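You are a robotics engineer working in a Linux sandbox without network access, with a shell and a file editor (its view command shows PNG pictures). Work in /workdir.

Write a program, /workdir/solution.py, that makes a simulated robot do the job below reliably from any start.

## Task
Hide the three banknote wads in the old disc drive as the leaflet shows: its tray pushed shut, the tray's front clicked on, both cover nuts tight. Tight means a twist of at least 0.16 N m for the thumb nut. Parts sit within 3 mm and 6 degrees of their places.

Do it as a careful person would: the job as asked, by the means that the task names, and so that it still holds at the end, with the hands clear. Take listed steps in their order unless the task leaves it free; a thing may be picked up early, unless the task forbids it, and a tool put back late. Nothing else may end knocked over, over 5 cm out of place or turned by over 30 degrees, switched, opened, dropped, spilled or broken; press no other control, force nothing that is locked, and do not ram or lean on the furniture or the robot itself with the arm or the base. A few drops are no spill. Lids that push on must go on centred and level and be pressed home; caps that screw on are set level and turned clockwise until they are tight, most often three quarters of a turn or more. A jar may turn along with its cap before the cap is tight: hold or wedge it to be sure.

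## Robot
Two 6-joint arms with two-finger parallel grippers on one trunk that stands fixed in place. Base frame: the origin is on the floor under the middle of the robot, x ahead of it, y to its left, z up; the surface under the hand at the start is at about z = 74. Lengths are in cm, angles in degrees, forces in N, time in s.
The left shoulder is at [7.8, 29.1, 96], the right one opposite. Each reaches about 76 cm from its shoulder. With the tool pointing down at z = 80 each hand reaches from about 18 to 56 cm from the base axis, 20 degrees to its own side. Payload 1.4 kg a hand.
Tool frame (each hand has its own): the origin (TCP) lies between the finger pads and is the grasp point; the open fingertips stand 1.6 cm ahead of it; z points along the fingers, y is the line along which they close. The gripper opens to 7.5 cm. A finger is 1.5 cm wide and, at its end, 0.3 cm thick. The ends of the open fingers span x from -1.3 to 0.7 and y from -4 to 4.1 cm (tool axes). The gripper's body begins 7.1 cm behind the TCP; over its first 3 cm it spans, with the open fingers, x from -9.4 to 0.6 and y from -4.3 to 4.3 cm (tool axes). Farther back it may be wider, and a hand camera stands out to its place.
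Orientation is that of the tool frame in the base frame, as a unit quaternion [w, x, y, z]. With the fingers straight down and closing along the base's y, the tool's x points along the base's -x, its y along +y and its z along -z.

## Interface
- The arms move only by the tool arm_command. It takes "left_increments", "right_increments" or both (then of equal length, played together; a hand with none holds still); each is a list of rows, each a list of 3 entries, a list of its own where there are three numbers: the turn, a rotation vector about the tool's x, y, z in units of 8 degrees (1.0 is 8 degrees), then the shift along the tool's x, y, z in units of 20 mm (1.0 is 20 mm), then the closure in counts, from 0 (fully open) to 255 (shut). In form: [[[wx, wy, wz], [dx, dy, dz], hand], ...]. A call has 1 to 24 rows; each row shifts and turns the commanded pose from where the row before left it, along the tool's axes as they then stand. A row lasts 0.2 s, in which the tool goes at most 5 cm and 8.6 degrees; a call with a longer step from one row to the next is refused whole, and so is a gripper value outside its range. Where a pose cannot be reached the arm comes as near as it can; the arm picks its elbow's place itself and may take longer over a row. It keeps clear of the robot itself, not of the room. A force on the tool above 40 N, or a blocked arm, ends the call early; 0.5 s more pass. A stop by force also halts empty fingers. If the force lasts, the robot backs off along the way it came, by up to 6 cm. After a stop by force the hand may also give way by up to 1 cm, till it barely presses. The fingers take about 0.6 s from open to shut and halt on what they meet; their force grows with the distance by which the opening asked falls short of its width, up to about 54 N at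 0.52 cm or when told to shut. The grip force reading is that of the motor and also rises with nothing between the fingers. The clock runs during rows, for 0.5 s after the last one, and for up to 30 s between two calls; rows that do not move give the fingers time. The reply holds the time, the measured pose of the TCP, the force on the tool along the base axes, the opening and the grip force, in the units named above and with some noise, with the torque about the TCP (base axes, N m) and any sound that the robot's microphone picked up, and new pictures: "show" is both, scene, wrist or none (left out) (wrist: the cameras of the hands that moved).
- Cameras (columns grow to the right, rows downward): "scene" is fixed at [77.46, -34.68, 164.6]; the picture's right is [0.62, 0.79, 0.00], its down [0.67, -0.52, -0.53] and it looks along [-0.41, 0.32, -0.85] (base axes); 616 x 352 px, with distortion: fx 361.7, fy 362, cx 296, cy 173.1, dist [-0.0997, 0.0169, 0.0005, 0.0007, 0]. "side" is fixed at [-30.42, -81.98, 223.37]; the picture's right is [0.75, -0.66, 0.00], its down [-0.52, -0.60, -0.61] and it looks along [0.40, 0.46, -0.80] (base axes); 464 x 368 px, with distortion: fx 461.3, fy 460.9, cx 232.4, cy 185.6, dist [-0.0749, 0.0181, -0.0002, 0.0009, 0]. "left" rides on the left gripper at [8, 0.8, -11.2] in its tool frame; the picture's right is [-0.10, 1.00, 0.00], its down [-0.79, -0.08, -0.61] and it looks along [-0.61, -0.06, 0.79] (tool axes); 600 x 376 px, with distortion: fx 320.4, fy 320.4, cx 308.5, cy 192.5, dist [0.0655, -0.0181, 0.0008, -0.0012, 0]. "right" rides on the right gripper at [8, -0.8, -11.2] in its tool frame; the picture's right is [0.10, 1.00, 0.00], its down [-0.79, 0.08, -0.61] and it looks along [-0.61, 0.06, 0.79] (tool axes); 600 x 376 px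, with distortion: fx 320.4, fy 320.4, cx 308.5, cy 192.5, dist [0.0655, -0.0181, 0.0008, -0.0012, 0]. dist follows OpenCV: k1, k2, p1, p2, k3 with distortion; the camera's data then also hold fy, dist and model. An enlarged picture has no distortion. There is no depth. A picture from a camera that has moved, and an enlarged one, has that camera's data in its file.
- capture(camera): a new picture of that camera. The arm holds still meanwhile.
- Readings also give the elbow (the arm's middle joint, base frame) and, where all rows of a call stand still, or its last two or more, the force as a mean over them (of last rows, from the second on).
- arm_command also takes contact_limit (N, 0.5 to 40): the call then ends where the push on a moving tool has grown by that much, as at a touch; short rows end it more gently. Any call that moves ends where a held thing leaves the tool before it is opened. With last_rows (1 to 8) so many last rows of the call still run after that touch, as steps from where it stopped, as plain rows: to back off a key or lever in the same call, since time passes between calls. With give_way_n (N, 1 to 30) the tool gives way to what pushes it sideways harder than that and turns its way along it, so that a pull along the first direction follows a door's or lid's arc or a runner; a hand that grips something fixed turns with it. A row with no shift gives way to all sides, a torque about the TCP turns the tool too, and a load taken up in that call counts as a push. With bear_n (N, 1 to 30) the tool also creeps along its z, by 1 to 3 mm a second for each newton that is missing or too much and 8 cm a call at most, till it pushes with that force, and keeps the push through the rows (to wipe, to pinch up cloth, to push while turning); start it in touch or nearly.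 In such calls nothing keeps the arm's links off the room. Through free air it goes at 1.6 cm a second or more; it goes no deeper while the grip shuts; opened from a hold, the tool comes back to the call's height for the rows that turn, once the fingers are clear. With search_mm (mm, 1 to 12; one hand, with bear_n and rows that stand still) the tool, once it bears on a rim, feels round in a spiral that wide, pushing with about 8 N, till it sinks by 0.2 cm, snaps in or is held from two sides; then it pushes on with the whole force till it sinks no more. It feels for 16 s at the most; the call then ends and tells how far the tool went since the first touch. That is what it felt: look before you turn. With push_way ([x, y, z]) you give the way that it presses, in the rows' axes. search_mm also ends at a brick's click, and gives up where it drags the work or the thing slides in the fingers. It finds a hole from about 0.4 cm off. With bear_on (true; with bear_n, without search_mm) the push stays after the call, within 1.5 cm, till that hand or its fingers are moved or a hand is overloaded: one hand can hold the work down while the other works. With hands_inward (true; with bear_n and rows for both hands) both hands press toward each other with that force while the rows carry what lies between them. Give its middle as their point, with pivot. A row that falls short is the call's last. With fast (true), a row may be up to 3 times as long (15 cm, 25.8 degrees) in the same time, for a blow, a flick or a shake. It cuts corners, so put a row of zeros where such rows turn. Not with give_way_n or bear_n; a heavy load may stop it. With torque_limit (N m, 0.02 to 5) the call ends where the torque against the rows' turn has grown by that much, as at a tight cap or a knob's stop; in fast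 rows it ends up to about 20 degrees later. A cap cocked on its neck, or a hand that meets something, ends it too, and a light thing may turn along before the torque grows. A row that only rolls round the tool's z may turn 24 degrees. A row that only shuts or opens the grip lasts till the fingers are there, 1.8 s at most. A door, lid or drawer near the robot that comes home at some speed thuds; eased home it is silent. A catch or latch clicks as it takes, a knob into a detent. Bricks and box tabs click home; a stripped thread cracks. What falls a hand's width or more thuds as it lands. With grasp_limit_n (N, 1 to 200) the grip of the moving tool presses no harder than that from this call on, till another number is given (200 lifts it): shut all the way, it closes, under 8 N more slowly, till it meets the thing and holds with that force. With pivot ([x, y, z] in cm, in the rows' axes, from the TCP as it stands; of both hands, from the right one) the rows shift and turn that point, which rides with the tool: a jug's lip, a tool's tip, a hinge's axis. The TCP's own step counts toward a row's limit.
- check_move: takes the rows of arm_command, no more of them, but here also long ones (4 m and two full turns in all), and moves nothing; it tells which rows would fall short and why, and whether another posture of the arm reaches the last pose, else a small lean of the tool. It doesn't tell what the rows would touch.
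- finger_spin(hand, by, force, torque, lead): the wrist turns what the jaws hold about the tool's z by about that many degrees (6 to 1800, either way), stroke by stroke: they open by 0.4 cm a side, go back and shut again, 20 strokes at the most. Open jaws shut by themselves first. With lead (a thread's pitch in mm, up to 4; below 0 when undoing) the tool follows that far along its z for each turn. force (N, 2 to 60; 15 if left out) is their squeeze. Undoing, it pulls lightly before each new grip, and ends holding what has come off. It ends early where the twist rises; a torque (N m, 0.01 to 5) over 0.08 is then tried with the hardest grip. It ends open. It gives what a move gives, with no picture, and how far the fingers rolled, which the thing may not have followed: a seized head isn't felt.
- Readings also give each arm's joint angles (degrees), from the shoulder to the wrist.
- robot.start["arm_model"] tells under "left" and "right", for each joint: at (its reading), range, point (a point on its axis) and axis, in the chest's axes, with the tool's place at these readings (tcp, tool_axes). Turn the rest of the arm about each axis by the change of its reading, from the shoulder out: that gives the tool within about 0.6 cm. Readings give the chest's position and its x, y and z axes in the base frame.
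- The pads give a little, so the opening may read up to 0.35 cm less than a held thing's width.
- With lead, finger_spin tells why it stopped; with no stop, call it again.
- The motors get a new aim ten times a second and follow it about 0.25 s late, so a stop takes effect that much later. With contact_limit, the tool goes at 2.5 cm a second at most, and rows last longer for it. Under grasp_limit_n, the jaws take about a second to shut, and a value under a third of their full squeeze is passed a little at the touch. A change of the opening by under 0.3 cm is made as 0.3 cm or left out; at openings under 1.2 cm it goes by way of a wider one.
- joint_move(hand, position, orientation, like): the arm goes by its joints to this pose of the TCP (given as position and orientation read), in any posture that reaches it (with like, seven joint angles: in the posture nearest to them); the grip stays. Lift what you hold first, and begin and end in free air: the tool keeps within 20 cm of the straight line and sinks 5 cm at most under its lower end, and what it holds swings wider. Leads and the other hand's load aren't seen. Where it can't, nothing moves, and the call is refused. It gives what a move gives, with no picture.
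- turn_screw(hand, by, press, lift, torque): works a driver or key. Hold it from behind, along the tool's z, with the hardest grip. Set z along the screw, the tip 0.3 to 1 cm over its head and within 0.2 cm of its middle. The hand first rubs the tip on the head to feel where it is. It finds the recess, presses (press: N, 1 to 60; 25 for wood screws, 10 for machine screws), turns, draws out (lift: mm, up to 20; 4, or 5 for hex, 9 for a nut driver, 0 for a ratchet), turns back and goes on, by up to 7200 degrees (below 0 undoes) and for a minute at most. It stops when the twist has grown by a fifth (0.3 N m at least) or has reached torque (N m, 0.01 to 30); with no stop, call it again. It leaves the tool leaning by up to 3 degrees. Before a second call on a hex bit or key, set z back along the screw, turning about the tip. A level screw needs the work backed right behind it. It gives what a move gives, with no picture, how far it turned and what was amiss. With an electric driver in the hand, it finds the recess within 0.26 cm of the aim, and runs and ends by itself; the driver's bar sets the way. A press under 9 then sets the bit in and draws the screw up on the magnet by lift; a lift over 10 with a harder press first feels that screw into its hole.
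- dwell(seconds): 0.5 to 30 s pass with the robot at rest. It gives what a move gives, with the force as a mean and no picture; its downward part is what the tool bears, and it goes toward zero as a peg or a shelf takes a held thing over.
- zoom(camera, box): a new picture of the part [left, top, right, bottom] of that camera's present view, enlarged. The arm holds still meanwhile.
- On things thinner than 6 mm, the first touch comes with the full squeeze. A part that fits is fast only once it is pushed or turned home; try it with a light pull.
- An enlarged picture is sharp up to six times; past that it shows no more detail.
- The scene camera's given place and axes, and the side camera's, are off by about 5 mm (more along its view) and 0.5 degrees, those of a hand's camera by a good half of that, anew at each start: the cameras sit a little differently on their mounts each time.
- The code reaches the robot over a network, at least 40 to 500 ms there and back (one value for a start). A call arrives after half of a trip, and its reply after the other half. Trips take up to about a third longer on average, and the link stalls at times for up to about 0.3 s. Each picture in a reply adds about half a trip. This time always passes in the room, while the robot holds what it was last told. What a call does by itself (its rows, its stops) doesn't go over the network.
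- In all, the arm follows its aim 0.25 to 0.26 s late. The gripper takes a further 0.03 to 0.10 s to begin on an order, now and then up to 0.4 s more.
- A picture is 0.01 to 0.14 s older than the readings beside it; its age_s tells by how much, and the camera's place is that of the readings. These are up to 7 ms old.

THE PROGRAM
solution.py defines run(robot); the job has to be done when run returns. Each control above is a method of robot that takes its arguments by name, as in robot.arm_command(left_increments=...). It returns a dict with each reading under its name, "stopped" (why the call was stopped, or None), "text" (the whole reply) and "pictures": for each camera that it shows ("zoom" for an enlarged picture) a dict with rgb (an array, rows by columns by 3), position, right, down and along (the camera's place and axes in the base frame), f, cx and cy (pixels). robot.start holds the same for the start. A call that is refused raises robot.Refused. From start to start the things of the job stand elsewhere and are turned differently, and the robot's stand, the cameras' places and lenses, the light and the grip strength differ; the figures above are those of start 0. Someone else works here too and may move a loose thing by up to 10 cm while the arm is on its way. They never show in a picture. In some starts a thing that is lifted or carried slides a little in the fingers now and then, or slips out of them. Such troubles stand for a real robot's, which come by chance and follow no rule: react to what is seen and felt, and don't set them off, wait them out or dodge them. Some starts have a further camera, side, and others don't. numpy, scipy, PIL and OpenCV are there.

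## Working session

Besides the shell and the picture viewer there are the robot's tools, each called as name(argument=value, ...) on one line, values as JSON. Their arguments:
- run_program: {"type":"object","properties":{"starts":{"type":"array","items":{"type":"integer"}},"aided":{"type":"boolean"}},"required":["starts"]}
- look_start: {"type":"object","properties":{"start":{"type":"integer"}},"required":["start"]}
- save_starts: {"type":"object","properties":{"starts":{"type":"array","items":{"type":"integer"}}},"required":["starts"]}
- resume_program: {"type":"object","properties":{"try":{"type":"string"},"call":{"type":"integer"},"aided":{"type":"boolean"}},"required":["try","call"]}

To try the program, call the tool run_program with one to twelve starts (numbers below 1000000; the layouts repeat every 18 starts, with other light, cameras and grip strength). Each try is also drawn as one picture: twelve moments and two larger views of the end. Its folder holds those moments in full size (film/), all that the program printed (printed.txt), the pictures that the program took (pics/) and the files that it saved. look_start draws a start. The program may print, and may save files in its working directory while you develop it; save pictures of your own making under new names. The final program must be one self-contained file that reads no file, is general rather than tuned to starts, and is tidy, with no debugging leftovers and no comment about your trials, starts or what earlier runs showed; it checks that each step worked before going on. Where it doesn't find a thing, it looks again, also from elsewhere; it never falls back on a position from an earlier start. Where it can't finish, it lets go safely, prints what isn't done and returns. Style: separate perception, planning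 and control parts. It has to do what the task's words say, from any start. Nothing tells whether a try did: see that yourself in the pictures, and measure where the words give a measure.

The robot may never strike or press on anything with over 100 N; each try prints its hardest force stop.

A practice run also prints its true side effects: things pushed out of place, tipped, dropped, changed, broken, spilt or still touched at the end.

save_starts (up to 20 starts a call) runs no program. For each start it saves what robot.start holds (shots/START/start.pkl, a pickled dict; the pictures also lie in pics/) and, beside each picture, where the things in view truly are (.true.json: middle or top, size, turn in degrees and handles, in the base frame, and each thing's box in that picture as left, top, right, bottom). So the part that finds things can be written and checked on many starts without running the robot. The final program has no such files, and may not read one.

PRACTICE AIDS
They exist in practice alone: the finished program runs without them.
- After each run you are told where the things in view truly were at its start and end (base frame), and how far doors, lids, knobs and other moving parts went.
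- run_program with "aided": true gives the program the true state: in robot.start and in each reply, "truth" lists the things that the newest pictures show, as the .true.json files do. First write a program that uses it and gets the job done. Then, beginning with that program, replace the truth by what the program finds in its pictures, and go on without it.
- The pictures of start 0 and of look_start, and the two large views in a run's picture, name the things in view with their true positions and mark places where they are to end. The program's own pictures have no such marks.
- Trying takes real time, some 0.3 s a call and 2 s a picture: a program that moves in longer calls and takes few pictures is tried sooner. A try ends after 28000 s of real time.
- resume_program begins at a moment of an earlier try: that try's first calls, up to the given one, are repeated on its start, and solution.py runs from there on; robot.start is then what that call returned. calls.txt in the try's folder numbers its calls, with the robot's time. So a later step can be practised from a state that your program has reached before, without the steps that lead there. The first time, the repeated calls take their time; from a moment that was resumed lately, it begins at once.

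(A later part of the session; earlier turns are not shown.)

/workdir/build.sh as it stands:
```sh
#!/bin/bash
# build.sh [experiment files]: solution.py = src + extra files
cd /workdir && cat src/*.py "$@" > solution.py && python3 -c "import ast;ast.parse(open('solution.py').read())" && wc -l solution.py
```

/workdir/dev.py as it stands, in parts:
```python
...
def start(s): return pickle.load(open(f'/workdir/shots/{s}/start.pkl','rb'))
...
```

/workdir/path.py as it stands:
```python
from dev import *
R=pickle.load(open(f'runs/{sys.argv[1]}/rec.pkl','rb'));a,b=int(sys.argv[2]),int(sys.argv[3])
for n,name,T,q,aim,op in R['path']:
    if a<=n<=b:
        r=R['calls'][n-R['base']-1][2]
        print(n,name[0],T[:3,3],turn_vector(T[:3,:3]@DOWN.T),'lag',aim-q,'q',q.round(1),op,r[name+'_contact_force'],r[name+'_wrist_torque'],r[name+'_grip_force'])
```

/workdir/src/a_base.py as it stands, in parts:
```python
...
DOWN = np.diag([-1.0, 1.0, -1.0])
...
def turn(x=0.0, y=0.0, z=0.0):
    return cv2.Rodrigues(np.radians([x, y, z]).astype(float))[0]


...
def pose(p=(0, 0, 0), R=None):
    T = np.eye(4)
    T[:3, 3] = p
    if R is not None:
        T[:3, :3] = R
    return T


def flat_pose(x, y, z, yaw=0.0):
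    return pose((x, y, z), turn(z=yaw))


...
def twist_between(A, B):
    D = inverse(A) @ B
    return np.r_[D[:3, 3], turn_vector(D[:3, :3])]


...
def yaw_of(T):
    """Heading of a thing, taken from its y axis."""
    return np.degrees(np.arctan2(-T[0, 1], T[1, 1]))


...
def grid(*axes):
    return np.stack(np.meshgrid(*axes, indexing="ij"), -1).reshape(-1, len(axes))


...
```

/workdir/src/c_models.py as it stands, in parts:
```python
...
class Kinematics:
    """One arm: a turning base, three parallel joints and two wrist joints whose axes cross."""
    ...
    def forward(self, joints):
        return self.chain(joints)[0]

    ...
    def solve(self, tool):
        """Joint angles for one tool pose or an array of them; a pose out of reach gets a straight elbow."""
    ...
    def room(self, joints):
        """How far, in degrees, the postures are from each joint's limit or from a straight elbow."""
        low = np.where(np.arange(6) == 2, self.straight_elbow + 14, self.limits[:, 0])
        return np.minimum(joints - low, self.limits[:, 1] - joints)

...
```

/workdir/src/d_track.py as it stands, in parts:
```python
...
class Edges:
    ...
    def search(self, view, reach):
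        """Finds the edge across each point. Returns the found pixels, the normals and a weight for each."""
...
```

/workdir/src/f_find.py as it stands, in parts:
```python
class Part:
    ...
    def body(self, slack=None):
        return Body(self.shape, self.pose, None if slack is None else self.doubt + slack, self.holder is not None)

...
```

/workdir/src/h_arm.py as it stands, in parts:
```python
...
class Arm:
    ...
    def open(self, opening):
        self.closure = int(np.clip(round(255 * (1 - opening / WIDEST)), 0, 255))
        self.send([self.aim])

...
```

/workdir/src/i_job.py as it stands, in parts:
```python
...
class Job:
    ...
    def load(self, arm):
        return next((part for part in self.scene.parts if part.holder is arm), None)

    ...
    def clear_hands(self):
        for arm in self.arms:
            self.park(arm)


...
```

run_program(starts=[0,1,10])

```text
start 0: the program ran to its end; ended at 200 s after 130 calls; force stops 0; side effects: none; picture: runs/026_start0/film.png
truly, at the start (base frame, cm): green banknote wad middle [30.6, 33.5, 75.3], turned -90.0 degrees; green banknote wad middle [30.6, 24.5, 75.3], turned -90.0 degrees; dummy circuit card middle [47.3, -30.5, 76.1], turned -90.0 degrees; slim banknote wad middle [32.3, -30.0, 75.8], turned -90.0 degrees; drive cover middle [45.3, 28.1, 76.1], turned -90.0 degrees; tray front middle [28.8, 4.8, 75.4], turned 13.0 degrees; thumb nut middle [29.3, -10.5, 75.5], turned -90.0 degrees; thumb nut middle [30.8, -17.9, 75.5], turned 38.0 degrees; old drive tray middle [43.3, -12.8, 78.0], slid to 12.5 (shut 0.0, open 12.5); blue parts board middle [39.8, 0.0, 74.8], turned -90.0 degrees; old disc drive middle [43.3, 3.0, 77.3], turned -90.0 degrees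; disc drive leaflet middle [70.6, 3.1, 87.3], turned -91.0 degrees
truly, at the end (base frame, cm): green banknote wad middle [30.6, 33.5, 75.3], turned -90.0 degrees; green banknote wad middle [30.6, 24.5, 75.3], turned -90.0 degrees; dummy circuit card middle [47.3, -30.5, 76.1], turned -90.0 degrees; slim banknote wad middle [32.3, -30.0, 75.8], turned -90.0 degrees; drive cover middle [45.3, 28.1, 76.1], turned -90.0 degrees; tray front middle [43.2, -7.7, 78.3], turned -90.0 degrees; thumb nut middle [29.3, -10.5, 75.5], turned -90.0 degrees; thumb nut middle [30.8, -17.9, 75.5], turned 38.0 degrees; old disc drive middle [43.3, 3.1, 77.3], turned -90.0 degrees; old drive tray middle [43.3, -0.2, 78.0], slid to 0.0 (shut 0.0, open 12.5); blue parts board middle [39.8, 0.0, 74.8], turned -90.0 degrees
truly, parts that move: old drive tray slides from 0 (shut) to 125 (open) mm: 125 at the start, -0 to 125 on the way, 0 at the end
shut 25 -> None (1) (1.12, 22.1)
  86          look right 0.84 [-0.04  0.01  0.    0.01 -0.03  0.08] wad:0.93/62 wad:0.91/52 front*:0.56/41[-14.25 2.77 12.48 y75.3 t38.1] cover:0.60/4
  86      fetch  -> [0.00 -10.66 3.44 y-90.0 t0.0] (37) 
  86      line_up tray front [0.00 -10.66 3.44 y-90.0 t0.0] [[ 0.   -0.4   2.6 ] [ 0.   -0.25  1.15] [ 0.    0.    1.1 ]]
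  89        look right 0.74 [ 0.03 -0.03 -0.01 -0.08 -0.02  0.04] card:0.53/81 front*:0.68/28[0.15 -11.13 7.24 y-90.0 t0.3]
  90        settle [0.07 -11.11 7.63 y-0.4 t179.7] 0.15 7.18 3 -> None (1) [-0.01 -0.01 -0.08  0.15 -0.07 -0.17]
  91        look right 0.73 [ 0.09 -0.01 -0.01  0.05 -0.14 -0.07] card:0.50/74 front*:0.72/37[0.02 -11.16 6.03 y-90.1 t0.2]
  92        settle [0.07 -10.96 6.20 y-0.4 t179.3] 0.15 7.18 3 -> None (1) [-0.12 -0.05  0.07 -0.05  0.15 -0.05]
  93        look right 0.72 [ 0.02 -0.08  0.02 -0.03 -0.   -0.08] card:0.38/61 front*:0.74/28[0.10 -10.91 4.53 y-90.0 t0.1]
  94        settle [0.08 -10.71 6.14 y-0.4 t179.3] 0.15 7.18 3 -> None (1) [-0.1  -0.06 -0.23 -0.18  0.19  0.19]
  95        look right 0.75 [ 0.   -0.01 -0.   -0.01  0.01 -0.01] card:0.43/52 front*:0.78/28[0.10 -10.56 4.83 y-90.0 t0.3]
  97        settle [0.09 -10.71 6.14 y-0.3 t179.3] 0.06 7.18 -> None (2) [ 0.01 -0.02 -0.03 -0.15 -0.08  0.1 ]
  98        look right 0.74 [-0.04 -0.01 -0.01 -0.03  0.08  0.  ] card:0.42/48 front*:0.74/28[-0.01 -10.63 4.49 y-89.9 t0.1]
 101      lower [0.10 -10.71 5.28 y-0.3 t179.3] 3 -> 0.02 (3) [-0.08  0.03 -0.02  0.1  -0.19 -0.16]
 102      look right 0.74 [-0.02  0.05  0.01  0.05 -0.01  0.06] card:0.42/37 front*:0.76/27[0.04 -10.66 3.63 y-89.9 t0.3]
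 102      push [0.10 -10.71 5.28 y-0.3 t179.3] [-0. -0. -1.] 6 0.15 -> -0.06 (0) [-0.05  0.    0.06  0.22 -0.22 -0.06]
 102      release tray front
 106      look right 0.73 [ 0.01 -0.01 -0.06 -0.03  0.   -0.03] card:0.48/73 front:0.80/25[0.01 -10.70 3.66 y-90.4 t0.4]
 106    press_home tray front
 109      look right 0.74 [ 0.03 -0.06  0.01 -0.1  -0.03 -0.06] card:0.48/72 front:0.87/18[0.01 -10.68 3.65 y-90.5 t0.3]
 113      settle [0.00 -10.66 6.73 y-0.0 t180.0] 0.10 1 -> None (4) [ 0.03 -0.06  0.16  0.   -0.08 -0.17]
 125        SOUND snap
 125      push [0.00 -10.66 4.73 y-0.0 t180.0] [-0. -0. -1.] 33 0.20 -> 0.91 (12) [ 0.08 -0.   -0.91  0.21 -0.28  0.03]
 129      look right 0.74 [-0.11  0.2   0.01  0.12  0.07  0.45] card:0.52/80 front:0.78/23[-0.03 -10.72 3.56 y-90.6 t0.1] cover:0.43/3
 129  clear_hands 
===== end 130 cpu 57

start 1: the program ran to its end; ended at 251 s after 120 calls; force stops 0; side effects: none; picture: runs/026_start1/film.png
truly, at the start (base frame, cm): green banknote wad middle [25.6, 23.5, 75.3], turned -90.0 degrees; green banknote wad middle [25.6, 14.5, 75.3], turned -90.0 degrees; dummy circuit card middle [42.3, -40.5, 76.1], turned -90.0 degrees; slim banknote wad middle [27.3, -40.0, 75.8], turned -90.0 degrees; drive cover middle [40.3, 18.1, 76.1], turned -90.0 degrees; tray front middle [22.2, -7.7, 75.4], turned 70.0 degrees; thumb nut middle [24.3, -20.5, 75.5], turned -90.0 degrees; thumb nut middle [24.3, -26.5, 75.5], turned -90.0 degrees; old drive tray middle [38.3, -22.8, 78.0], slid to 12.5 (shut 0.0, open 12.5); blue parts board middle [34.8, -10.0, 74.8], turned -90.0 degrees; old disc drive middle [38.3, -7.0, 77.3], turned -90.0 degrees; disc drive leaflet middle [65.4, 1.6, 87.3], turned -90.0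 degrees
truly, at the end (base frame, cm): green banknote wad middle [25.6, 23.5, 75.3], turned -90.0 degrees; green banknote wad middle [25.6, 14.5, 75.3], turned -90.0 degrees; dummy circuit card middle [42.3, -40.5, 76.1], turned -90.0 degrees; slim banknote wad middle [27.3, -40.0, 75.8], turned -90.0 degrees; drive cover middle [40.3, 18.1, 76.1], turned -90.0 degrees; tray front middle [22.2, -7.6, 75.4], turned 70.0 degrees; thumb nut middle [24.3, -20.5, 75.5], turned -90.0 degrees; thumb nut middle [24.3, -26.5, 75.5], turned -90.0 degrees; old drive tray middle [38.3, -10.2, 78.0], slid to 0.0 (shut 0.0, open 12.5); blue parts board middle [34.8, -10.0, 74.8], turned -90.0 degrees; old disc drive middle [38.3, -6.9, 77.3], turned -90.0 degrees
truly, parts that move: old drive tray slides from 0 (shut) to 125 (open) mm: 125 at the start, -0 to 125 on the way, 0 at the end

  92          pick tray front <right p0 h45 w1.525>
  95            look right 0.78 [-0.04 -0.03 -0.03 -0.11 -0.    0.01] wad:0.88/22 wad:0.76/8 front:0.79/65[-16.12 -0.76 0.64 y59.5 t89.9] cover:0.88/28
  97            look right 0.76 [ 0.01 -0.02 -0.01 -0.04 -0.09 -0.06] wad:0.79/13 front:0.80/69[-16.13 -0.76 0.64 y59.5 t89.9] cover:0.88/16
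Starting over: the hand does not get where it should be
  99  regroup 
 101    look right 0.81 [ 0.06  0.05  0.03  0.01 -0.17  0.17] wad:0.84/16 wad:0.73/6 front:0.79/89[-16.11 -0.76 0.64 y59.5 t89.9] cover:0.67/9
===== 6 tray front clicked on call 101 cpu 60
 101  click_on tray front
 101    set_on_pins tray front
 101      fetch tray front
 101        is_upright tray front
 101        is_upright  -> False (0) 
 101        turn_over tray front
 101          turn_over tray front -> (<right p0 h45 w1.525> <left p0 h-90 w1.21> [-10.38 1.50 12.20 y-75.5 t38.0]) (0) 
 101          pick tray front <right p0 h45 w1.525>
 104            look right 0.79 [-0.06 -0.07 -0.04 -0.18  0.07  0.08] wad:0.87/20 wad:0.74/7 front:0.79/67[-16.11 -0.77 0.65 y59.4 t89.9] cover:0.93/29
 106            look right 0.76 [ 0.06 -0.02  0.   -0.02 -0.12 -0.19] wad:0.76/9 front:0.78/69[-16.11 -0.79 0.65 y59.4 t89.9] cover:0.88/17
Starting over: the hand does not get where it should be
 108  regroup 
 110    look right 0.82 [ 0.03  0.06  0.    0.04 -0.07  0.27] wad:0.82/14 front:0.80/88[-16.10 -0.79 0.65 y59.5 t89.9] cover:0.55/5 nut:0.72/7
===== 6 tray front clicked on call 110 cpu 62
 110  click_on tray front
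 110    set_on_pins tray front
 110      fetch tray front
 110        is_upright tray front
 110        is_upright  -> False (0) 
 110        turn_over tray front
 110          turn_over tray front -> (<right p0 h45 w1.525> <left p0 h-90 w1.21> [-10.38 1.50 12.20 y-75.5 t38.0]) (0) 
 110          pick tray front <right p0 h45 w1.525>
 113            look right 0.80 [-0.02 -0.08 -0.02 -0.15  0.01 -0.09] wad:0.86/18 wad:0.58/3 front:0.78/67[-16.10 -0.78 0.65 y59.4 t89.9] cover:0.89/30
 115            look right 0.76 [ 0.03 -0.    0.02  0.03 -0.1  -0.1 ] wad:0.72/7 front:0.76/70[-16.10 -0.78 0.66 y59.4 t89.9] cover:0.89/20
Starting over: the hand does not get where it should be
 117  regroup 
 119    look right 0.82 [ 0.04  0.05  0.02  0.01 -0.14  0.24] wad:0.71/8 front:0.79/87[-16.10 -0.77 0.66 y59.4 t89.9] cover:0.77/9 nut:0.73/21
Stopped: it went wrong again and again. Not done: tray front clicked on
 119  clear_hands 
===== end 120 cpu 64

start 10: the program ran to its end; ended at 332 s after 184 calls; force stops 0; side effects: none; picture: runs/026_start10/film.png
truly, at the start (base frame, cm): green banknote wad middle [41.3, 22.7, 75.3], turned 77.0 degrees; green banknote wad middle [40.6, 14.5, 75.3], turned -90.0 degrees; dummy circuit card middle [57.3, -40.5, 76.1], turned -90.0 degrees; slim banknote wad middle [42.3, -40.0, 75.8], turned -90.0 degrees; drive cover middle [55.3, 18.2, 76.1], turned -90.0 degrees; tray front middle [40.6, -8.1, 75.4], turned -25.0 degrees; thumb nut middle [40.5, -22.0, 75.5], turned 178.0 degrees; thumb nut middle [39.3, -26.5, 75.5], turned -90.0 degrees; blue parts board middle [49.8, -10.0, 74.8], turned -90.0 degrees; old drive tray middle [53.3, -22.8, 78.0], slid to 12.5 (shut 0.0, open 12.5); old disc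 drive middle [53.3, -7.0, 77.3], turned -90.0 degrees
truly, at the end (base frame, cm): green banknote wad middle [41.3, 22.7, 75.3], turned 77.0 degrees; green banknote wad middle [40.6, 14.5, 75.3], turned -90.0 degrees; dummy circuit card middle [57.3, -40.5, 76.1], turned -90.0 degrees; slim banknote wad middle [42.3, -40.0, 75.8], turned -90.0 degrees; drive cover middle [55.3, 18.2, 76.1], turned -90.0 degrees; tray front middle [53.3, -17.6, 78.3], turned -90.0 degrees; thumb nut middle [40.5, -22.0, 75.5], turned 178.0 degrees; thumb nut middle [39.3, -26.5, 75.5], turned -90.0 degrees; blue parts board middle [49.8, -10.0, 74.8], turned -90.0 degrees; old drive tray middle [53.3, -10.2, 78.0], slid to 0.0 (shut 0.0, open 12.5); old disc drive middle [53.3, -6.9, 77.3], turned -90.0 degrees
truly, parts that move: old drive tray slides from 0 (shut) to 125 (open) mm: 125 at the start, -0 to 125 on the way, 0 at the end
front:0.75/59[-4.73 -21.12 0.82 y0.2 t0.0] nut:0.64/23 nut:0.79/33
 139          settle [-4.73 -21.31 2.45 y90.2 t170.0] 0.09 2.00 -> None (1) [ 0.08  0.03  0.02 -0.05 -0.32 -0.13]
 140          shut 25 -> None (1) (1.12, 23.5)
 142          look right 0.70 [ 0.04 -0.02  0.02  0.02 -0.06 -0.11] card:0.70/26 front*:0.72/40[-4.45 -21.10 3.39 y0.5 t0.4] nut:0.71/21 nut:0.79/28
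 142        pick  -> True (13) 
 142      fetch  -> [0.00 -10.66 3.44 y-90.0 t0.0] (98) 
 142      line_up tray front [0.00 -10.66 3.44 y-90.0 t0.0] [[ 0.   -0.4   2.6 ] [ 0.   -0.25  1.15] [ 0.    0.    1.1 ]]
 145        look right 0.76 [ 0.04 -0.08  0.02  0.05 -0.04 -0.13] card:0.52/73 front*:0.77/28[0.37 -10.98 7.44 y-90.1 t1.1]
 146        settle [-0.23 -11.06 7.64 y-0.2 t170.1] 0.15 7.18 3 -> None (1) [ 0.06  0.14  0.03 -0.12 -0.24 -0.09]
 147        look right 0.74 [ 0.02  0.01  0.02  0.02 -0.07  0.04] card:0.44/68 front*:0.77/28[-0.28 -11.11 5.59 y-90.0 t0.5]
 149        settle [-0.23 -10.91 6.19 y-0.2 t170.1] 0.15 7.18 3 -> None (2) [ 0.02 -0.06 -0.02 -0.11  0.24 -0.12]
 150        look right 0.72 [ 0.02 -0.1  -0.02 -0.06  0.01 -0.14] card:0.49/49 front*:0.77/27[0.09 -10.93 4.70 y-90.2 t0.5]
 151        settle [-0.23 -10.66 6.14 y-0.2 t170.2] 0.15 7.18 3 -> None (1) [-0.01 -0.01  0.03 -0.05  0.57  0.19]
 152        look right 0.74 [ 0.02 -0.    0.02 -0.   -0.05  0.  ] card:0.46/43 front*:0.79/31[0.06 -10.61 4.63 y-90.2 t0.8]
 156      lower [-0.24 -10.66 5.29 y-0.1 t170.2] 3 -> -0.03 (4) [-0.03 -0.    0.03  0.07  0.02 -0.04]
 157      look right 0.74 [-0.03  0.03 -0.    0.05  0.04 -0.01] card:0.49/40 front*:0.74/25[0.01 -10.69 3.68 y-90.0 t0.2]
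 157      push [-0.24 -10.67 5.29 y-0.1 t170.2] [-0. -0. -1.] 6 0.15 -> -0.01 (0) [-0.01  0.03  0.01  0.16 -0.04  0.01]
 157      release tray front
 161      look right 0.75 [ 0.05  0.    0.03  0.05 -0.09 -0.03] card:0.42/70 front:0.82/24[-0.06 -10.67 3.70 y-90.2 t0.2]
 161    press_home tray front
 164      look right 0.76 [-0.04  0.03 -0.02 -0.02  0.1   0.07] card:0.44/67 front:0.84/12[-0.07 -10.68 3.70 y-90.1 t0.2]
 165      settle [-0.19 -10.66 6.82 y-0.0 t170.0] 0.10 1 -> None (1) [-0.03 -0.06 -0.19 -0.1   0.2  -0.12]
 179        SOUND snap
 179      push [-0.19 -10.66 4.82 y-0.0 t170.0] [-0. -0. -1.] 33 0.20 -> 0.78 (14) [ 0.03  0.04 -0.78  0.13 -0.6  -0.01]
 183      look right 0.76 [-0.04 -0.04 -0.02 -0.1   0.09 -0.02] card:0.53/76 front:0.81/23[-0.07 -10.69 3.65 y-90.0 t0.2] cover:0.21/1
 183  clear_hands 
===== end 184 cpu 60
```

```bash
cd /workdir; python3 path.py 026_start1 110 119 | cut -c1-220; grep -n -B2 -A22 "turn_over tray front ->" runs/026_start0/printed.txt | cut -c1-230 | tail -n +14; grep -A45 "turn_over tray front ->" runs/026_start0/printed.txt | tail -23 | cut -c1-200 | head -12; grep AIR runs/026*/printed.txt
```

```text
110 r [-6.6  -9.98 16.54] [ 6.83 -0.6  85.88] lag [16.5   2.28  7.09 -8.9   3.33 -8.49] q [ 29.2  12.3 105.5  64.8  82.6 -54.2] 3.02 [-1.4, -0.5, 0.1] [-0.02, -0.04, 0.0] 0.1
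111 r [-14.4   -0.08  11.62] [  2.38   0.06 128.53] lag [ 17.2    2.46  12.76 -12.49   3.84  -8.72] q [ 57.6  13.1 116.5  52.2  86.8 -68.4] 3.02 [0.0, 1.5, 1.1] [-0.03, 0.04, -0.05] 0.0
112 r [-14.47  -0.15  11.51] [  2.38   0.35 128.68] lag [ 17.13   2.35  12.6  -12.44   3.82  -8.64] q [ 57.6  13.2 116.7  52.1  86.9 -68.5] 7.5 [0.7, -1.5, 0.3] [0.01, 0.03, -0.01] 0.1
113 r [-14.47  -0.09  11.52] [  2.38   0.06 128.53] lag [ 16.92   2.23  12.21 -12.05   3.64  -8.63] q [ 57.7  13.1 116.8  51.9  86.8 -68.3] 7.5 [0.2, -1.5, -0.3] [-0.01, 0.07, 0.02] 0.0
114 r [-14.57  -0.19   7.76] [  1.78   0.29 128.33] lag [ 16.75   4.42  11.42 -13.27   3.63  -9.28] q [ 58.   17.3 121.1  43.3  87.3 -67.8] 7.5 [0.4, 0.1, 0.6] [0.0, 0.06, -0.02] 0.0
115 r [-14.55  -0.2    7.75] [  1.64   0.43 128.33] lag [ 16.55   3.89  11.22 -13.19   3.3   -9.12] q [ 58.1  17.4 121.   43.4  87.4 -67.8] 7.5 [-0.6, -0.4, -0.5] [0.04, 0.03, 0.06] 0.1
116 r [-14.49  -0.21   7.78] [  1.55   0.21 128.14] lag [ 16.62   3.97  11.15 -13.09   3.3   -9.15] q [ 58.   17.3 121.1  43.3  87.4 -67.8] 3.08 [-0.8, 0.6, -1.0] [0.02, 0.0, -0.02] 0.1
117 r [-9.7  -4.69 10.52] [  3.04   1.34 107.24] lag [ 16.08   2.48   8.51 -10.37   3.1   -8.88] q [ 43.9  16.8 114.6  51.7  86.3 -60.9] 3.08 [0.1, -0.5, -1.4] [0.01, -0.06, 0.02] 0.0
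118 r [ -6.49 -10.6   16.27] [ 4.47  1.33 86.63] lag [16.46  2.16  6.59 -8.52  3.33 -8.43] q [ 29.5  13.1 105.5  65.2  85.1 -54.6] 3.08 [-0.6, -0.7, -1.9] [-0.01, -0.03, -0.02] 0.0
119 r [ -6.31 -10.57  16.57] [ 4.96  1.07 86.15] lag [16.7   1.95  7.22 -9.02  3.61 -8.3 ] q [ 29.1  13.2 104.6  65.8  84.6 -54.6] 3.08 [-1.2, 0.0, -0.7] [-0.02, -0.06, 0.01] 0.0
51-  74          look right 0.83 [-0.16 -0.22 -0.3  -0.7   0.29  0.26] wad:0.93/58 wad:0.92/50
52-  76          look right 0.83 [-0.04 -0.03 -0.01 -0.   -0.03  0.07] wad:0.93/47 wad:0.91/44
53-AIR [ 0.12  0.12  0.04  0.09  0.04 -0.15] 0.7473996835211242 64.76298364584201
54-  77          look right 0.83 [-0.   -0.01  0.    0.01 -0.04 -0.01] wad:0.94/49 wad:0.91/46
55-  79          look right 0.83 [ 0.01 -0.04 -0.04 -0.11 -0.   -0.01] wad:0.93/44 wad:0.90/39
56-AIR [-0.02  0.06 -0.01  0.19  0.32 -0.11] 0.6534812155162415 49.75608295006219
57-  81          settle [-14.52 1.96 13.62 y165.0 t141.9] 0.12 2 4 -> None (1) [ 0.05  0.01 -0.04 -0.07  0.12  0.15]
58-  82          shut 25 -> None (1) (1.12, 22.1)
59-  86          look right 0.84 [-0.04  0.01  0.    0.01 -0.03  0.08] wad:0.93/62 wad:0.91/52 front*:0.56/41[-14.25 2.77 12.48 y75.3 t38.1] cover:0.60/4
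60-  86      fetch  -> [0.00 -10.66 3.44 y-90.0 t0.0] (37) 
61-  86      line_up tray front [0.00 -10.66 3.44 y-90.0 t0.0] [[ 0.   -0.4   2.6 ] [ 0.   -0.25  1.15] [ 0.    0.    1.1 ]]
62-  89        look right 0.74 [ 0.03 -0.03 -0.01 -0.08 -0.02  0.04] card:0.53/81 front*:0.68/28[0.15 -11.13 7.24 y-90.0 t0.3]
  86      line_up tray front [0.00 -10.66 3.44 y-90.0 t0.0] [[ 0.   -0.4   2.6 ] [ 0.   -0.25  1.15] [ 0.    0.    1.1 ]]
  89        look right 0.74 [ 0.03 -0.03 -0.01 -0.08 -0.02  0.04] card:0.53/81 front*:0.68/28[0.15 -11.13 7.24 y-90.0 t0.3]
  90        settle [0.07 -11.11 7.63 y-0.4 t179.7] 0.15 7.18 3 -> None (1) [-0.01 -0.01 -0.08  0.15 -0.07 -0.17]
  91        look right 0.73 [ 0.09 -0.01 -0.01  0.05 -0.14 -0.07] card:0.50/74 front*:0.72/37[0.02 -11.16 6.03 y-90.1 t0.2]
  92        settle [0.07 -10.96 6.20 y-0.4 t179.3] 0.15 7.18 3 -> None (1) [-0.12 -0.05  0.07 -0.05  0.15 -0.05]
  93        look right 0.72 [ 0.02 -0.08  0.02 -0.03 -0.   -0.08] card:0.38/61 front*:0.74/28[0.10 -10.91 4.53 y-90.0 t0.1]
  94        settle [0.08 -10.71 6.14 y-0.4 t179.3] 0.15 7.18 3 -> None (1) [-0.1  -0.06 -0.23 -0.18  0.19  0.19]
  95        look right 0.75 [ 0.   -0.01 -0.   -0.01  0.01 -0.01] card:0.43/52 front*:0.78/28[0.10 -10.56 4.83 y-90.0 t0.3]
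  97        settle [0.09 -10.71 6.14 y-0.3 t179.3] 0.06 7.18 -> None (2) [ 0.01 -0.02 -0.03 -0.15 -0.08  0.1 ]
  98        look right 0.74 [-0.04 -0.01 -0.01 -0.03  0.08  0.  ] card:0.42/48 front*:0.74/28[-0.01 -10.63 4.49 y-89.9 t0.1]
 101      lower [0.10 -10.71 5.28 y-0.3 t179.3] 3 -> 0.02 (3) [-0.08  0.03 -0.02  0.1  -0.19 -0.16]
 102      look right 0.74 [-0.02  0.05  0.01  0.05 -0.01  0.06] card:0.42/37 front*:0.76/27[0.04 -10.66 3.63 y-89.9 t0.3]
runs/026_start0/printed.txt:AIR [ 0.12  0.12  0.04  0.09  0.04 -0.15] 0.7473996835211242 64.76298364584201
runs/026_start0/printed.txt:AIR [-0.02  0.06 -0.01  0.19  0.32 -0.11] 0.6534812155162415 49.75608295006219
runs/026_start10/printed.txt:AIR [-0.41  0.23 -0.11 -0.18 -0.13  1.7 ] 0.8346274089756287 68.12233556914893
runs/026_start10/printed.txt:AIR [-0.02 -0.01 -0.03  0.41 -0.03  0.07] 0.7872227523245495 43.18586826428265
```

View /workdir/runs/026_start0/film.png

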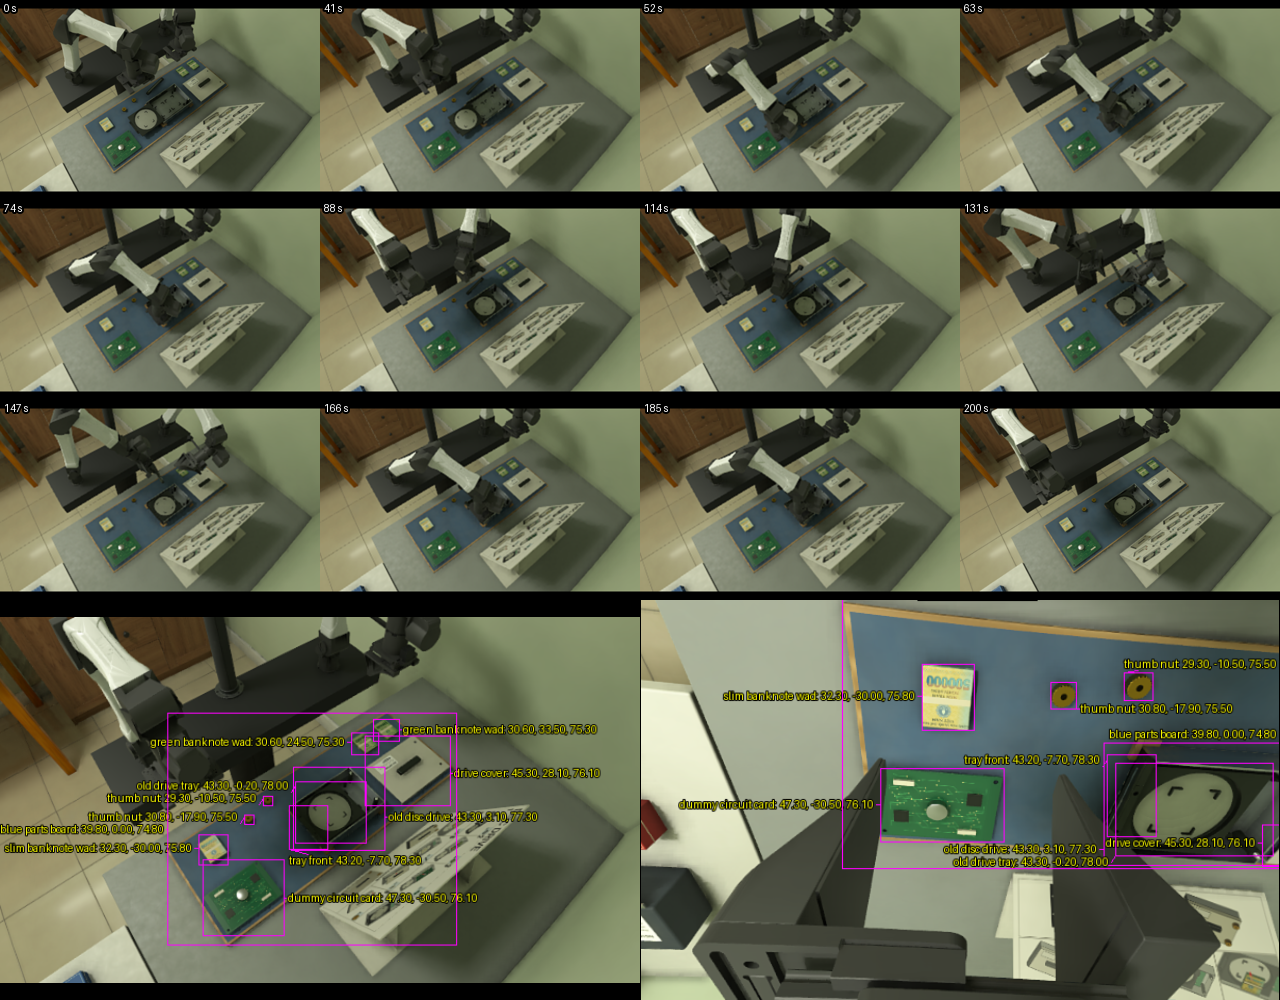

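```bash
cd /workdir; python3 - <<'EOF'
import pickle,numpy as np
np.set_printoptions(suppress=True,precision=1,linewidth=200)
R=pickle.load(open('runs/026_start1/rec.pkl','rb'))
last=None
for n,name,T,q,aim,op in R['path']:
    if abs(aim-q).max()>4 and n>40:
        print(n,name,T[:3,3],aim,q);print([l for l in R['calls'][n-1][2]['text'].split('\n') if not l.startswith(('left_','right_','chest'))]);print(last, len(R['calls'][n-1][1][name+'_increments']));break
    last=(n,name,T[:3,3],aim,q)
EOF
grep -n -E "^ +(4[4-9]|5[0-9]|6[0-6]) " runs/026_start1/printed.txt | cut -c1-200
```

```text
53 right [-16.9  -1.6  10.8] [ 73.3  13.8 127.8  41.3  89.  -74.7] [ 61.3  10.1 123.   49.3  88.9 -59.5]
['time_s: 125.6', "right hand out of reach, approached as far as the arm can: row 13 (row 13: the arm would meet the robot's body; short by 0.7 cm and 4.0 degrees)", "right joints allow a turn about the tool's z of: [190.0, -50.0]"]
(51, 'left', array([-12.1,  35.5,  25.3]), array([  2.5,  -5.9, 104.8,  80.8,  88.7,   3.8]), array([  2.9,  -5.7, 104.9,  80.3,  88.3,   3.5])) 20
33:  45              look right 0.68 [-0.2  -0.21 -0.12 -0.8   0.29  0.23] front:0.79/122 cover:0.48/27
34:  45            view_from  -> View (2) 
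35:  45            view_from .. [-9.19 11.15 17.78]
36:  49              look left 0.70 [ 0.47 -0.04 -0.25  0.68 -0.33  0.2 ] wad:0.83/17 front:0.72/119 nut:0.79/20 nut:0.78/20
37:  49            view_from  -> View (4) 
38:  49        is_upright  -> False (6) 
39:  49        turn_over tray front
40:  49          turn_over tray front -> (<right p0 h45 w1.525> <left p0 h-90 w1.21> [-10.38 1.50 12.20 y-75.5 t38.0]) (0) 
41:  49          pick tray front <right p0 h45 w1.525>
42:  54            look right 0.71 [-0.18 -0.08 -0.1  -0.24  0.09  0.33] wad:0.87/20 front:0.72/97[-16.21 -0.69 0.61 y59.3 t90.0] cover:0.90/23
43:  56            look right 0.74 [ 0.02 -0.04 -0.02 -0.05 -0.19 -0.14] front:0.76/119[-16.12 -0.77 0.62 y59.4 t90.0] cover:0.78/12
45:  58  regroup 
46:  60    look right 0.69 [ 0.04  0.01  0.04  0.03 -0.21  0.15] wad:0.84/27 wad:0.84/25 card:0.57/85 wad:0.84/11 front:0.76/63[-16.12 -0.77 0.62 y59.4 t90.0] nut:0.77/15 nut:0.66/17
48:  60  click_on tray front
49:  60    set_on_pins tray front
50:  60      fetch tray front
51:  60        is_upright tray front
52:  60        is_upright  -> False (0) 
53:  60        turn_over tray front
54:  60          turn_over tray front -> (<right p0 h45 w1.525> <left p0 h-90 w1.21> [-10.38 1.50 12.20 y-75.5 t38.0]) (0) 
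55:  60          pick tray front <right p0 h45 w1.525>
56:  64            look right 0.68 [-0.01  0.01  0.01  0.02 -0.02  0.18] wad:0.80/27 wad:0.82/33 card:0.63/123 wad:0.87/60 front:0.69/72[-16.12 -0.77 0.62 y59.4 t90.0] cover:0.53/2 nut:0.77/14 nut:0.6
```

```bash
cd /workdir; cat > exp/body.py <<'EOF'

def run(robot):
    import pickle
    job = Job(robot); job.clear_hands(); arm = job.arms[1]; out = []
    K = arm.kinematics
    for y in (-30, -18, -8, 2):
      for z in (76.5, 81, 86, 92, 100):
        for h in (-110, -70, -35, 0, 35, 70, 110):
          for pitch in (0, 25):
            T = [flat_pose(x, y, z, h + np.degrees(np.arctan2(y + 30, 22))) @ pose(R=turn(y=-pitch) @ DOWN) for x in np.arange(30, 12, -0.9)]
            if K.room(K.solve(T[0])).min() < 1: continue
            P = [K.forward(arm.aim)] + list(K.forward(np.linspace(arm.aim, K.solve(T[0]), 5)[1:-1])) + T
            tw = [twist_between(a, b) for a, b in zip(P, P[1:])]
            r = robot.check_move(right_increments=[[list(t[3:] / 8), list(t[:3] / 2), 0] for t in tw])
            out.append((y, z, h, pitch, np.array(P[1:]), r['text']))
    for o in out[:3]: print(o[:4], o[5])
    pickle.dump(out, open('body.pkl', 'wb'))
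EOF
./build.sh exp/body.py
```

```text
2044 solution.py
```

run_program(starts=[1])

```text
start 1: the program ran to its end; ended at 60 s after 249 calls; force stops 0; side effects: none; picture: runs/027_start1/film.png
truly, at the start (base frame, cm): green banknote wad middle [25.6, 23.5, 75.3], turned -90.0 degrees; green banknote wad middle [25.6, 14.5, 75.3], turned -90.0 degrees; dummy circuit card middle [42.3, -40.5, 76.1], turned -90.0 degrees; slim banknote wad middle [27.3, -40.0, 75.8], turned -90.0 degrees; drive cover middle [40.3, 18.1, 76.1], turned -90.0 degrees; tray front middle [22.2, -7.7, 75.4], turned 70.0 degrees; thumb nut middle [24.3, -20.5, 75.5], turned -90.0 degrees; thumb nut middle [24.3, -26.5, 75.5], turned -90.0 degrees; old drive tray middle [38.3, -22.8, 78.0], slid to 12.5 (shut 0.0, open 12.5); blue parts board middle [34.8, -10.0, 74.8], turned -90.0 degrees; old disc drive middle [38.3, -7.0, 77.3], turned -90.0 degrees; disc drive leaflet middle [65.4, 1.6, 87.3], turned -90.0 degrees
truly, at the end (base frame, cm): green banknote wad middle [25.6, 23.5, 75.3], turned -90.0 degrees; green banknote wad middle [25.6, 14.5, 75.3], turned -90.0 degrees; dummy circuit card middle [42.3, -40.5, 76.1], turned -90.0 degrees; slim banknote wad middle [27.3, -40.0, 75.8], turned -90.0 degrees; drive cover middle [40.3, 18.1, 76.1], turned -90.0 degrees; tray front middle [22.2, -7.7, 75.4], turned 70.0 degrees; thumb nut middle [24.3, -20.5, 75.5], turned -90.0 degrees; thumb nut middle [24.3, -26.5, 75.5], turned -90.0 degrees; old drive tray middle [38.3, -22.8, 78.0], slid to 12.5 (shut 0.0, open 12.5); blue parts board middle [34.8, -10.0, 74.8], turned -90.0 degrees; old disc drive middle [38.3, -7.0, 77.3], turned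 -90.0 degrees
truly, parts that move: old drive tray slides from 0 (shut) to 125 (open) mm: 125 at the start, 125 to 125 on the way, 125 at the end
(-30, 76.5, -110, 0) right hand would fall short: row 10, 11, 12, 13, 14, 15, 16, 17, 18, 19, 20, 21, 22, 23 (row 10: the arm would meet the robot's body; short by 0.8 cm and 0.0 degrees; no clear posture reaches the last pose from here)
(-30, 76.5, -70, 0) right hand would fall short: row 13, 14, 15, 16, 17, 18, 19, 20, 21, 22, 23 (row 13: the arm would meet the robot's body; short by 0.7 cm and 0.0 degrees; no clear posture reaches the last pose from here)
(-30, 76.5, -70, 25) right hand would fall short: row 12, 13, 14, 15, 16, 17, 18, 19, 20, 21, 22, 23 (row 12: the arm would meet the robot's body; short by 0.6 cm and 0.0 degrees; no clear posture reaches the last pose from here)
```

```bash
cd /workdir; cat > t_body.py <<'EOF'
from dev import *
import re,collections
O=pickle.load(open('runs/027_start1/body.pkl','rb'))
st=start(1);K=Kinematics(st['arm_model']['right'],pose(st['chest position'],np.transpose(st['chest axes'])))
free,hit=[],[];why=collections.Counter()
rows=collections.defaultdict(list)
for y,z,h,p,T,text in O:
    m=re.search(r'\(row (\d+): ([^;]*);',text)
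    k=int(m.group(1))-1 if m else len(T);w=m.group(2) if m else 'ok';why[w]+=1
    free+=list(T[3:k])
    if 'body' in w: hit.append((T[k],k,y,z,h,p))
    rows[(y,z)].append(f"{yaw_of(T[3]):.0f}/{p}:{T[min(k,len(T)-1)][0,3]:.1f}{'B' if 'body' in w else '-'}")
print(why)
if __name__=='__main__':
  for k,v in rows.items():print(k,' '.join(v))
EOF
python3 t_body.py
```

```text
Counter({"the arm would meet the robot's body": 159, 'ok': 59, 'joint 6 at its end (1 is at the shoulder)': 16, 'joint 4 at its end (1 is at the shoulder)': 13})
(-30, 76.5) -110/0:24.6B -70/0:21.9B -70/25:22.8B -35/0:20.1B -35/25:28.2B -0/0:20.1B -0/25:30.0B 35/0:20.1B 35/25:27.3B 70/0:21.9B 70/25:22.8B 110/0:24.6B
(-30, 81) -110/0:23.7B -70/0:21.9B -70/25:22.8B -35/0:20.1B -35/25:21.9B -0/0:21.9B -0/25:23.7B 35/0:20.1B 35/25:21.9B 70/0:21.9B 70/25:22.8B 110/0:23.7B
(-30, 86) -110/0:20.1B -70/0:20.1B -70/25:20.1B -35/0:18.3B -35/25:19.2B -0/0:21.9B -0/25:25.5B 35/0:18.3B 35/25:18.3B 70/0:20.1B 70/25:20.1B 110/0:20.1B
(-30, 92) -110/0:19.2B -70/0:17.4B -70/25:19.2B -35/0:14.7B -35/25:16.5B -0/0:18.3B -0/25:25.5B 35/0:14.7B 35/25:16.5B 70/0:17.4B 70/25:19.2B 110/0:19.2B
(-30, 100) -110/0:20.1- -70/0:16.5- -70/25:18.3- -35/0:14.7- -35/25:12.9- -0/0:14.7- -0/25:12.9- 35/0:14.7- 35/25:12.9- 70/0:16.5- 70/25:18.3- 110/0:20.1-
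(-18, 76.5) -81/0:21.9B -81/25:27.3- -41/0:20.1B -41/25:27.3B -6/0:16.5B -6/25:30.0B 29/0:19.2B 29/25:28.2B 64/0:21.9B 64/25:22.8B 99/0:23.7B 99/25:22.8B 139/0:26.4B
(-18, 81) -81/0:21.9B -81/25:27.3- -41/0:20.1B -41/25:21.9B -6/0:16.5B -6/25:19.2B 29/0:19.2B 29/25:21.9B 64/0:21.0B 64/25:22.8B 99/0:22.8B 99/25:21.9B 139/0:25.5B
(-18, 86) -81/0:20.1B -81/25:27.3- -41/0:19.2B -41/25:19.2B -6/0:16.5B -6/25:16.5B 29/0:18.3B 29/25:21.9B 64/0:20.1B 64/25:20.1B 99/0:20.1B 99/25:20.1B 139/0:20.1B
(-18, 92) -81/0:16.5B -81/25:27.3- -41/0:12.9- -41/25:12.9- -6/0:12.9- -6/25:12.9- 29/0:12.9- 29/25:21.0B 64/0:12.9- 64/25:16.5B 99/0:12.9- 99/25:12.9- 139/0:12.9-
(-18, 100) -81/0:15.6- -41/0:12.9- -41/25:17.4- -6/0:12.9- -6/25:12.9- 29/0:12.9- 29/25:12.9- 64/0:12.9- 64/25:12.9- 99/0:12.9- 99/25:12.9- 139/0:12.9-
(-8, 76.5) -65/0:21.9B -65/25:26.4- -25/0:19.2B -25/25:30.0B 10/0:17.4B 10/25:30.0B 45/0:21.0B 45/25:25.5B 80/0:21.9B 80/25:22.8B 115/0:25.5B 115/25:23.7B 155/0:26.4B
(-8, 81) -65/0:21.0B -65/25:26.4- -25/0:19.2B -25/25:21.0B 10/0:17.4B 10/25:19.2B 45/0:20.1B 45/25:21.9B 80/0:21.9B 80/25:22.8B 115/0:24.6B 115/25:21.9B 155/0:25.5B
(-8, 86) -65/0:20.1B -65/25:26.4- -25/0:18.3B -25/25:18.3B 10/0:17.4B 10/25:16.5B 45/0:19.2B 45/25:19.2B 80/0:20.1B 80/25:20.1B 115/0:20.1B 115/25:20.1B 155/0:19.2B
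(-8, 92) -65/0:16.5- -65/25:26.4- -25/0:12.9- -25/25:12.9- 10/0:12.9- 10/25:12.9- 45/0:12.9- 45/25:12.9- 80/0:12.9- 80/25:12.9- 115/0:12.9- 115/25:12.9- 155/0:12.9-
(-8, 100) -65/0:16.5- -25/0:12.9- -25/25:12.9- 10/0:12.9- 10/25:12.9- 45/0:12.9- 45/25:12.9- 80/0:12.9- 80/25:12.9- 115/0:12.9- 115/25:12.9- 155/0:12.9-
(2, 76.5) -55/0:21.0B -55/25:25.5- -15/0:18.3B -15/25:30.0B 20/0:18.3B 20/25:29.1B 55/0:21.0B 55/25:23.7B 90/0:21.9B 90/25:21.9B 125/0:26.4B 125/25:24.6B 165/0:26.4B
(2, 81) -55/0:21.0B -55/25:25.5- -15/0:17.4B -15/25:20.1B 20/0:18.3B 20/25:21.0B 55/0:21.0B 55/25:22.8B 90/0:21.9B 90/25:21.9B 125/0:24.6B 125/25:21.9B 165/0:24.6B
(2, 86) -55/0:19.2B -55/25:25.5- -15/0:17.4B -15/25:17.4B 20/0:17.4B 20/25:17.4B 55/0:19.2B 55/25:19.2B 90/0:20.1B 90/25:20.1B 125/0:20.1B 125/25:20.1B 165/0:18.3B
(2, 92) -55/0:16.5- -55/25:25.5- -15/0:12.9- -15/25:12.9- 20/0:12.9- 20/25:12.9- 55/0:12.9- 55/25:12.9- 90/0:12.9- 90/25:12.9- 125/0:12.9- 125/25:12.9- 165/0:12.9-
(2, 100) -55/0:16.5- -15/25:12.9- 20/25:12.9- 55/25:12.9- 90/25:12.9- 125/25:12.9- 165/0:12.9-
```

```bash
cd /workdir; cat > t_body2.py <<'EOF'
from t_body import *
from scipy.optimize import minimize
F=np.array(free);H=np.array([h[0] for h in hit]);first=np.array([h[1]<=3 for h in hit])
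def clear(T,p):
    X0,Z1,R,ZC,cx,cz,cr,w,wz,xb=p
    P=np.vstack([grid((.6,),(-4,4),(1.5,)),grid((-xb,.6),(-4.3,4.3),(-7.1,)),grid((-xb,-4.4,.6),(-w,w),(wz,)),[(cx,0,cz)]]);r=np.r_[np.zeros(len(P)-1),cr]
    Q=np.einsum('nij,pj->npi',T[:,:3,:3],P)+T[:,None,:3,3]
    def box(a,b): return np.hypot(np.maximum(a,0),np.maximum(b,0))+np.minimum(np.maximum(a,b),0)
    d=np.minimum(box(Q[...,0]-X0,Q[...,2]-Z1),box(np.hypot(Q[...,0]-6,abs(Q[...,1])-30)-R,Q[...,2]-ZC))-r
    return d.min(1)
def loss(p): return (np.maximum(0,-clear(F,p))**2).sum()*.3+(np.maximum(0,clear(H,p))**2).sum()
best=None
rng=np.random.default_rng(0)
for k in range(4):
    p0=np.array([15,84,5,100,8,-11.2,3,5,-9,9.4])+rng.normal(size=10)*(k>0)
    r=minimize(loss,p0,method='Powell',options=dict(maxiter=12))
    print(r.fun,r.x)
    if best is None or r.fun<best.fun: best=r
p=best.x;print(np.percentile(clear(F,p),[0,1,5]),np.percentile(clear(H,p),[50,80,95,100]))
for h,c in zip(hit,clear(H,p)):
    if c>1:print(h[1:],h[0][0,3],c)
EOF
OMP_NUM_THREADS=1 python3 t_body2.py
```

```text
Counter({"the arm would meet the robot's body": 159, 'ok': 59, 'joint 6 at its end (1 is at the shoulder)': 16, 'joint 4 at its end (1 is at the shoulder)': 13})
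14.91431633965305 [ 17.39  88.01   6.6  103.3    8.82 -12.06   0.22   5.56 -11.47   9.5 ]
7.6526505200153885 [ 17.    87.35   6.58 104.35   9.39 -12.3   -0.14   5.7   -5.01   7.91]
6.56564471765623 [ 17.29  84.48   6.58 102.98   8.98 -11.38   0.31   5.9   -3.48   7.86]
14.99888982697857 [ 17.38  87.99   6.64 103.28   8.47 -12.17   0.47   5.53 -11.46   9.57]
[-1.23 -0.19  0.21] [-0.1   0.02  0.18  0.97]
```

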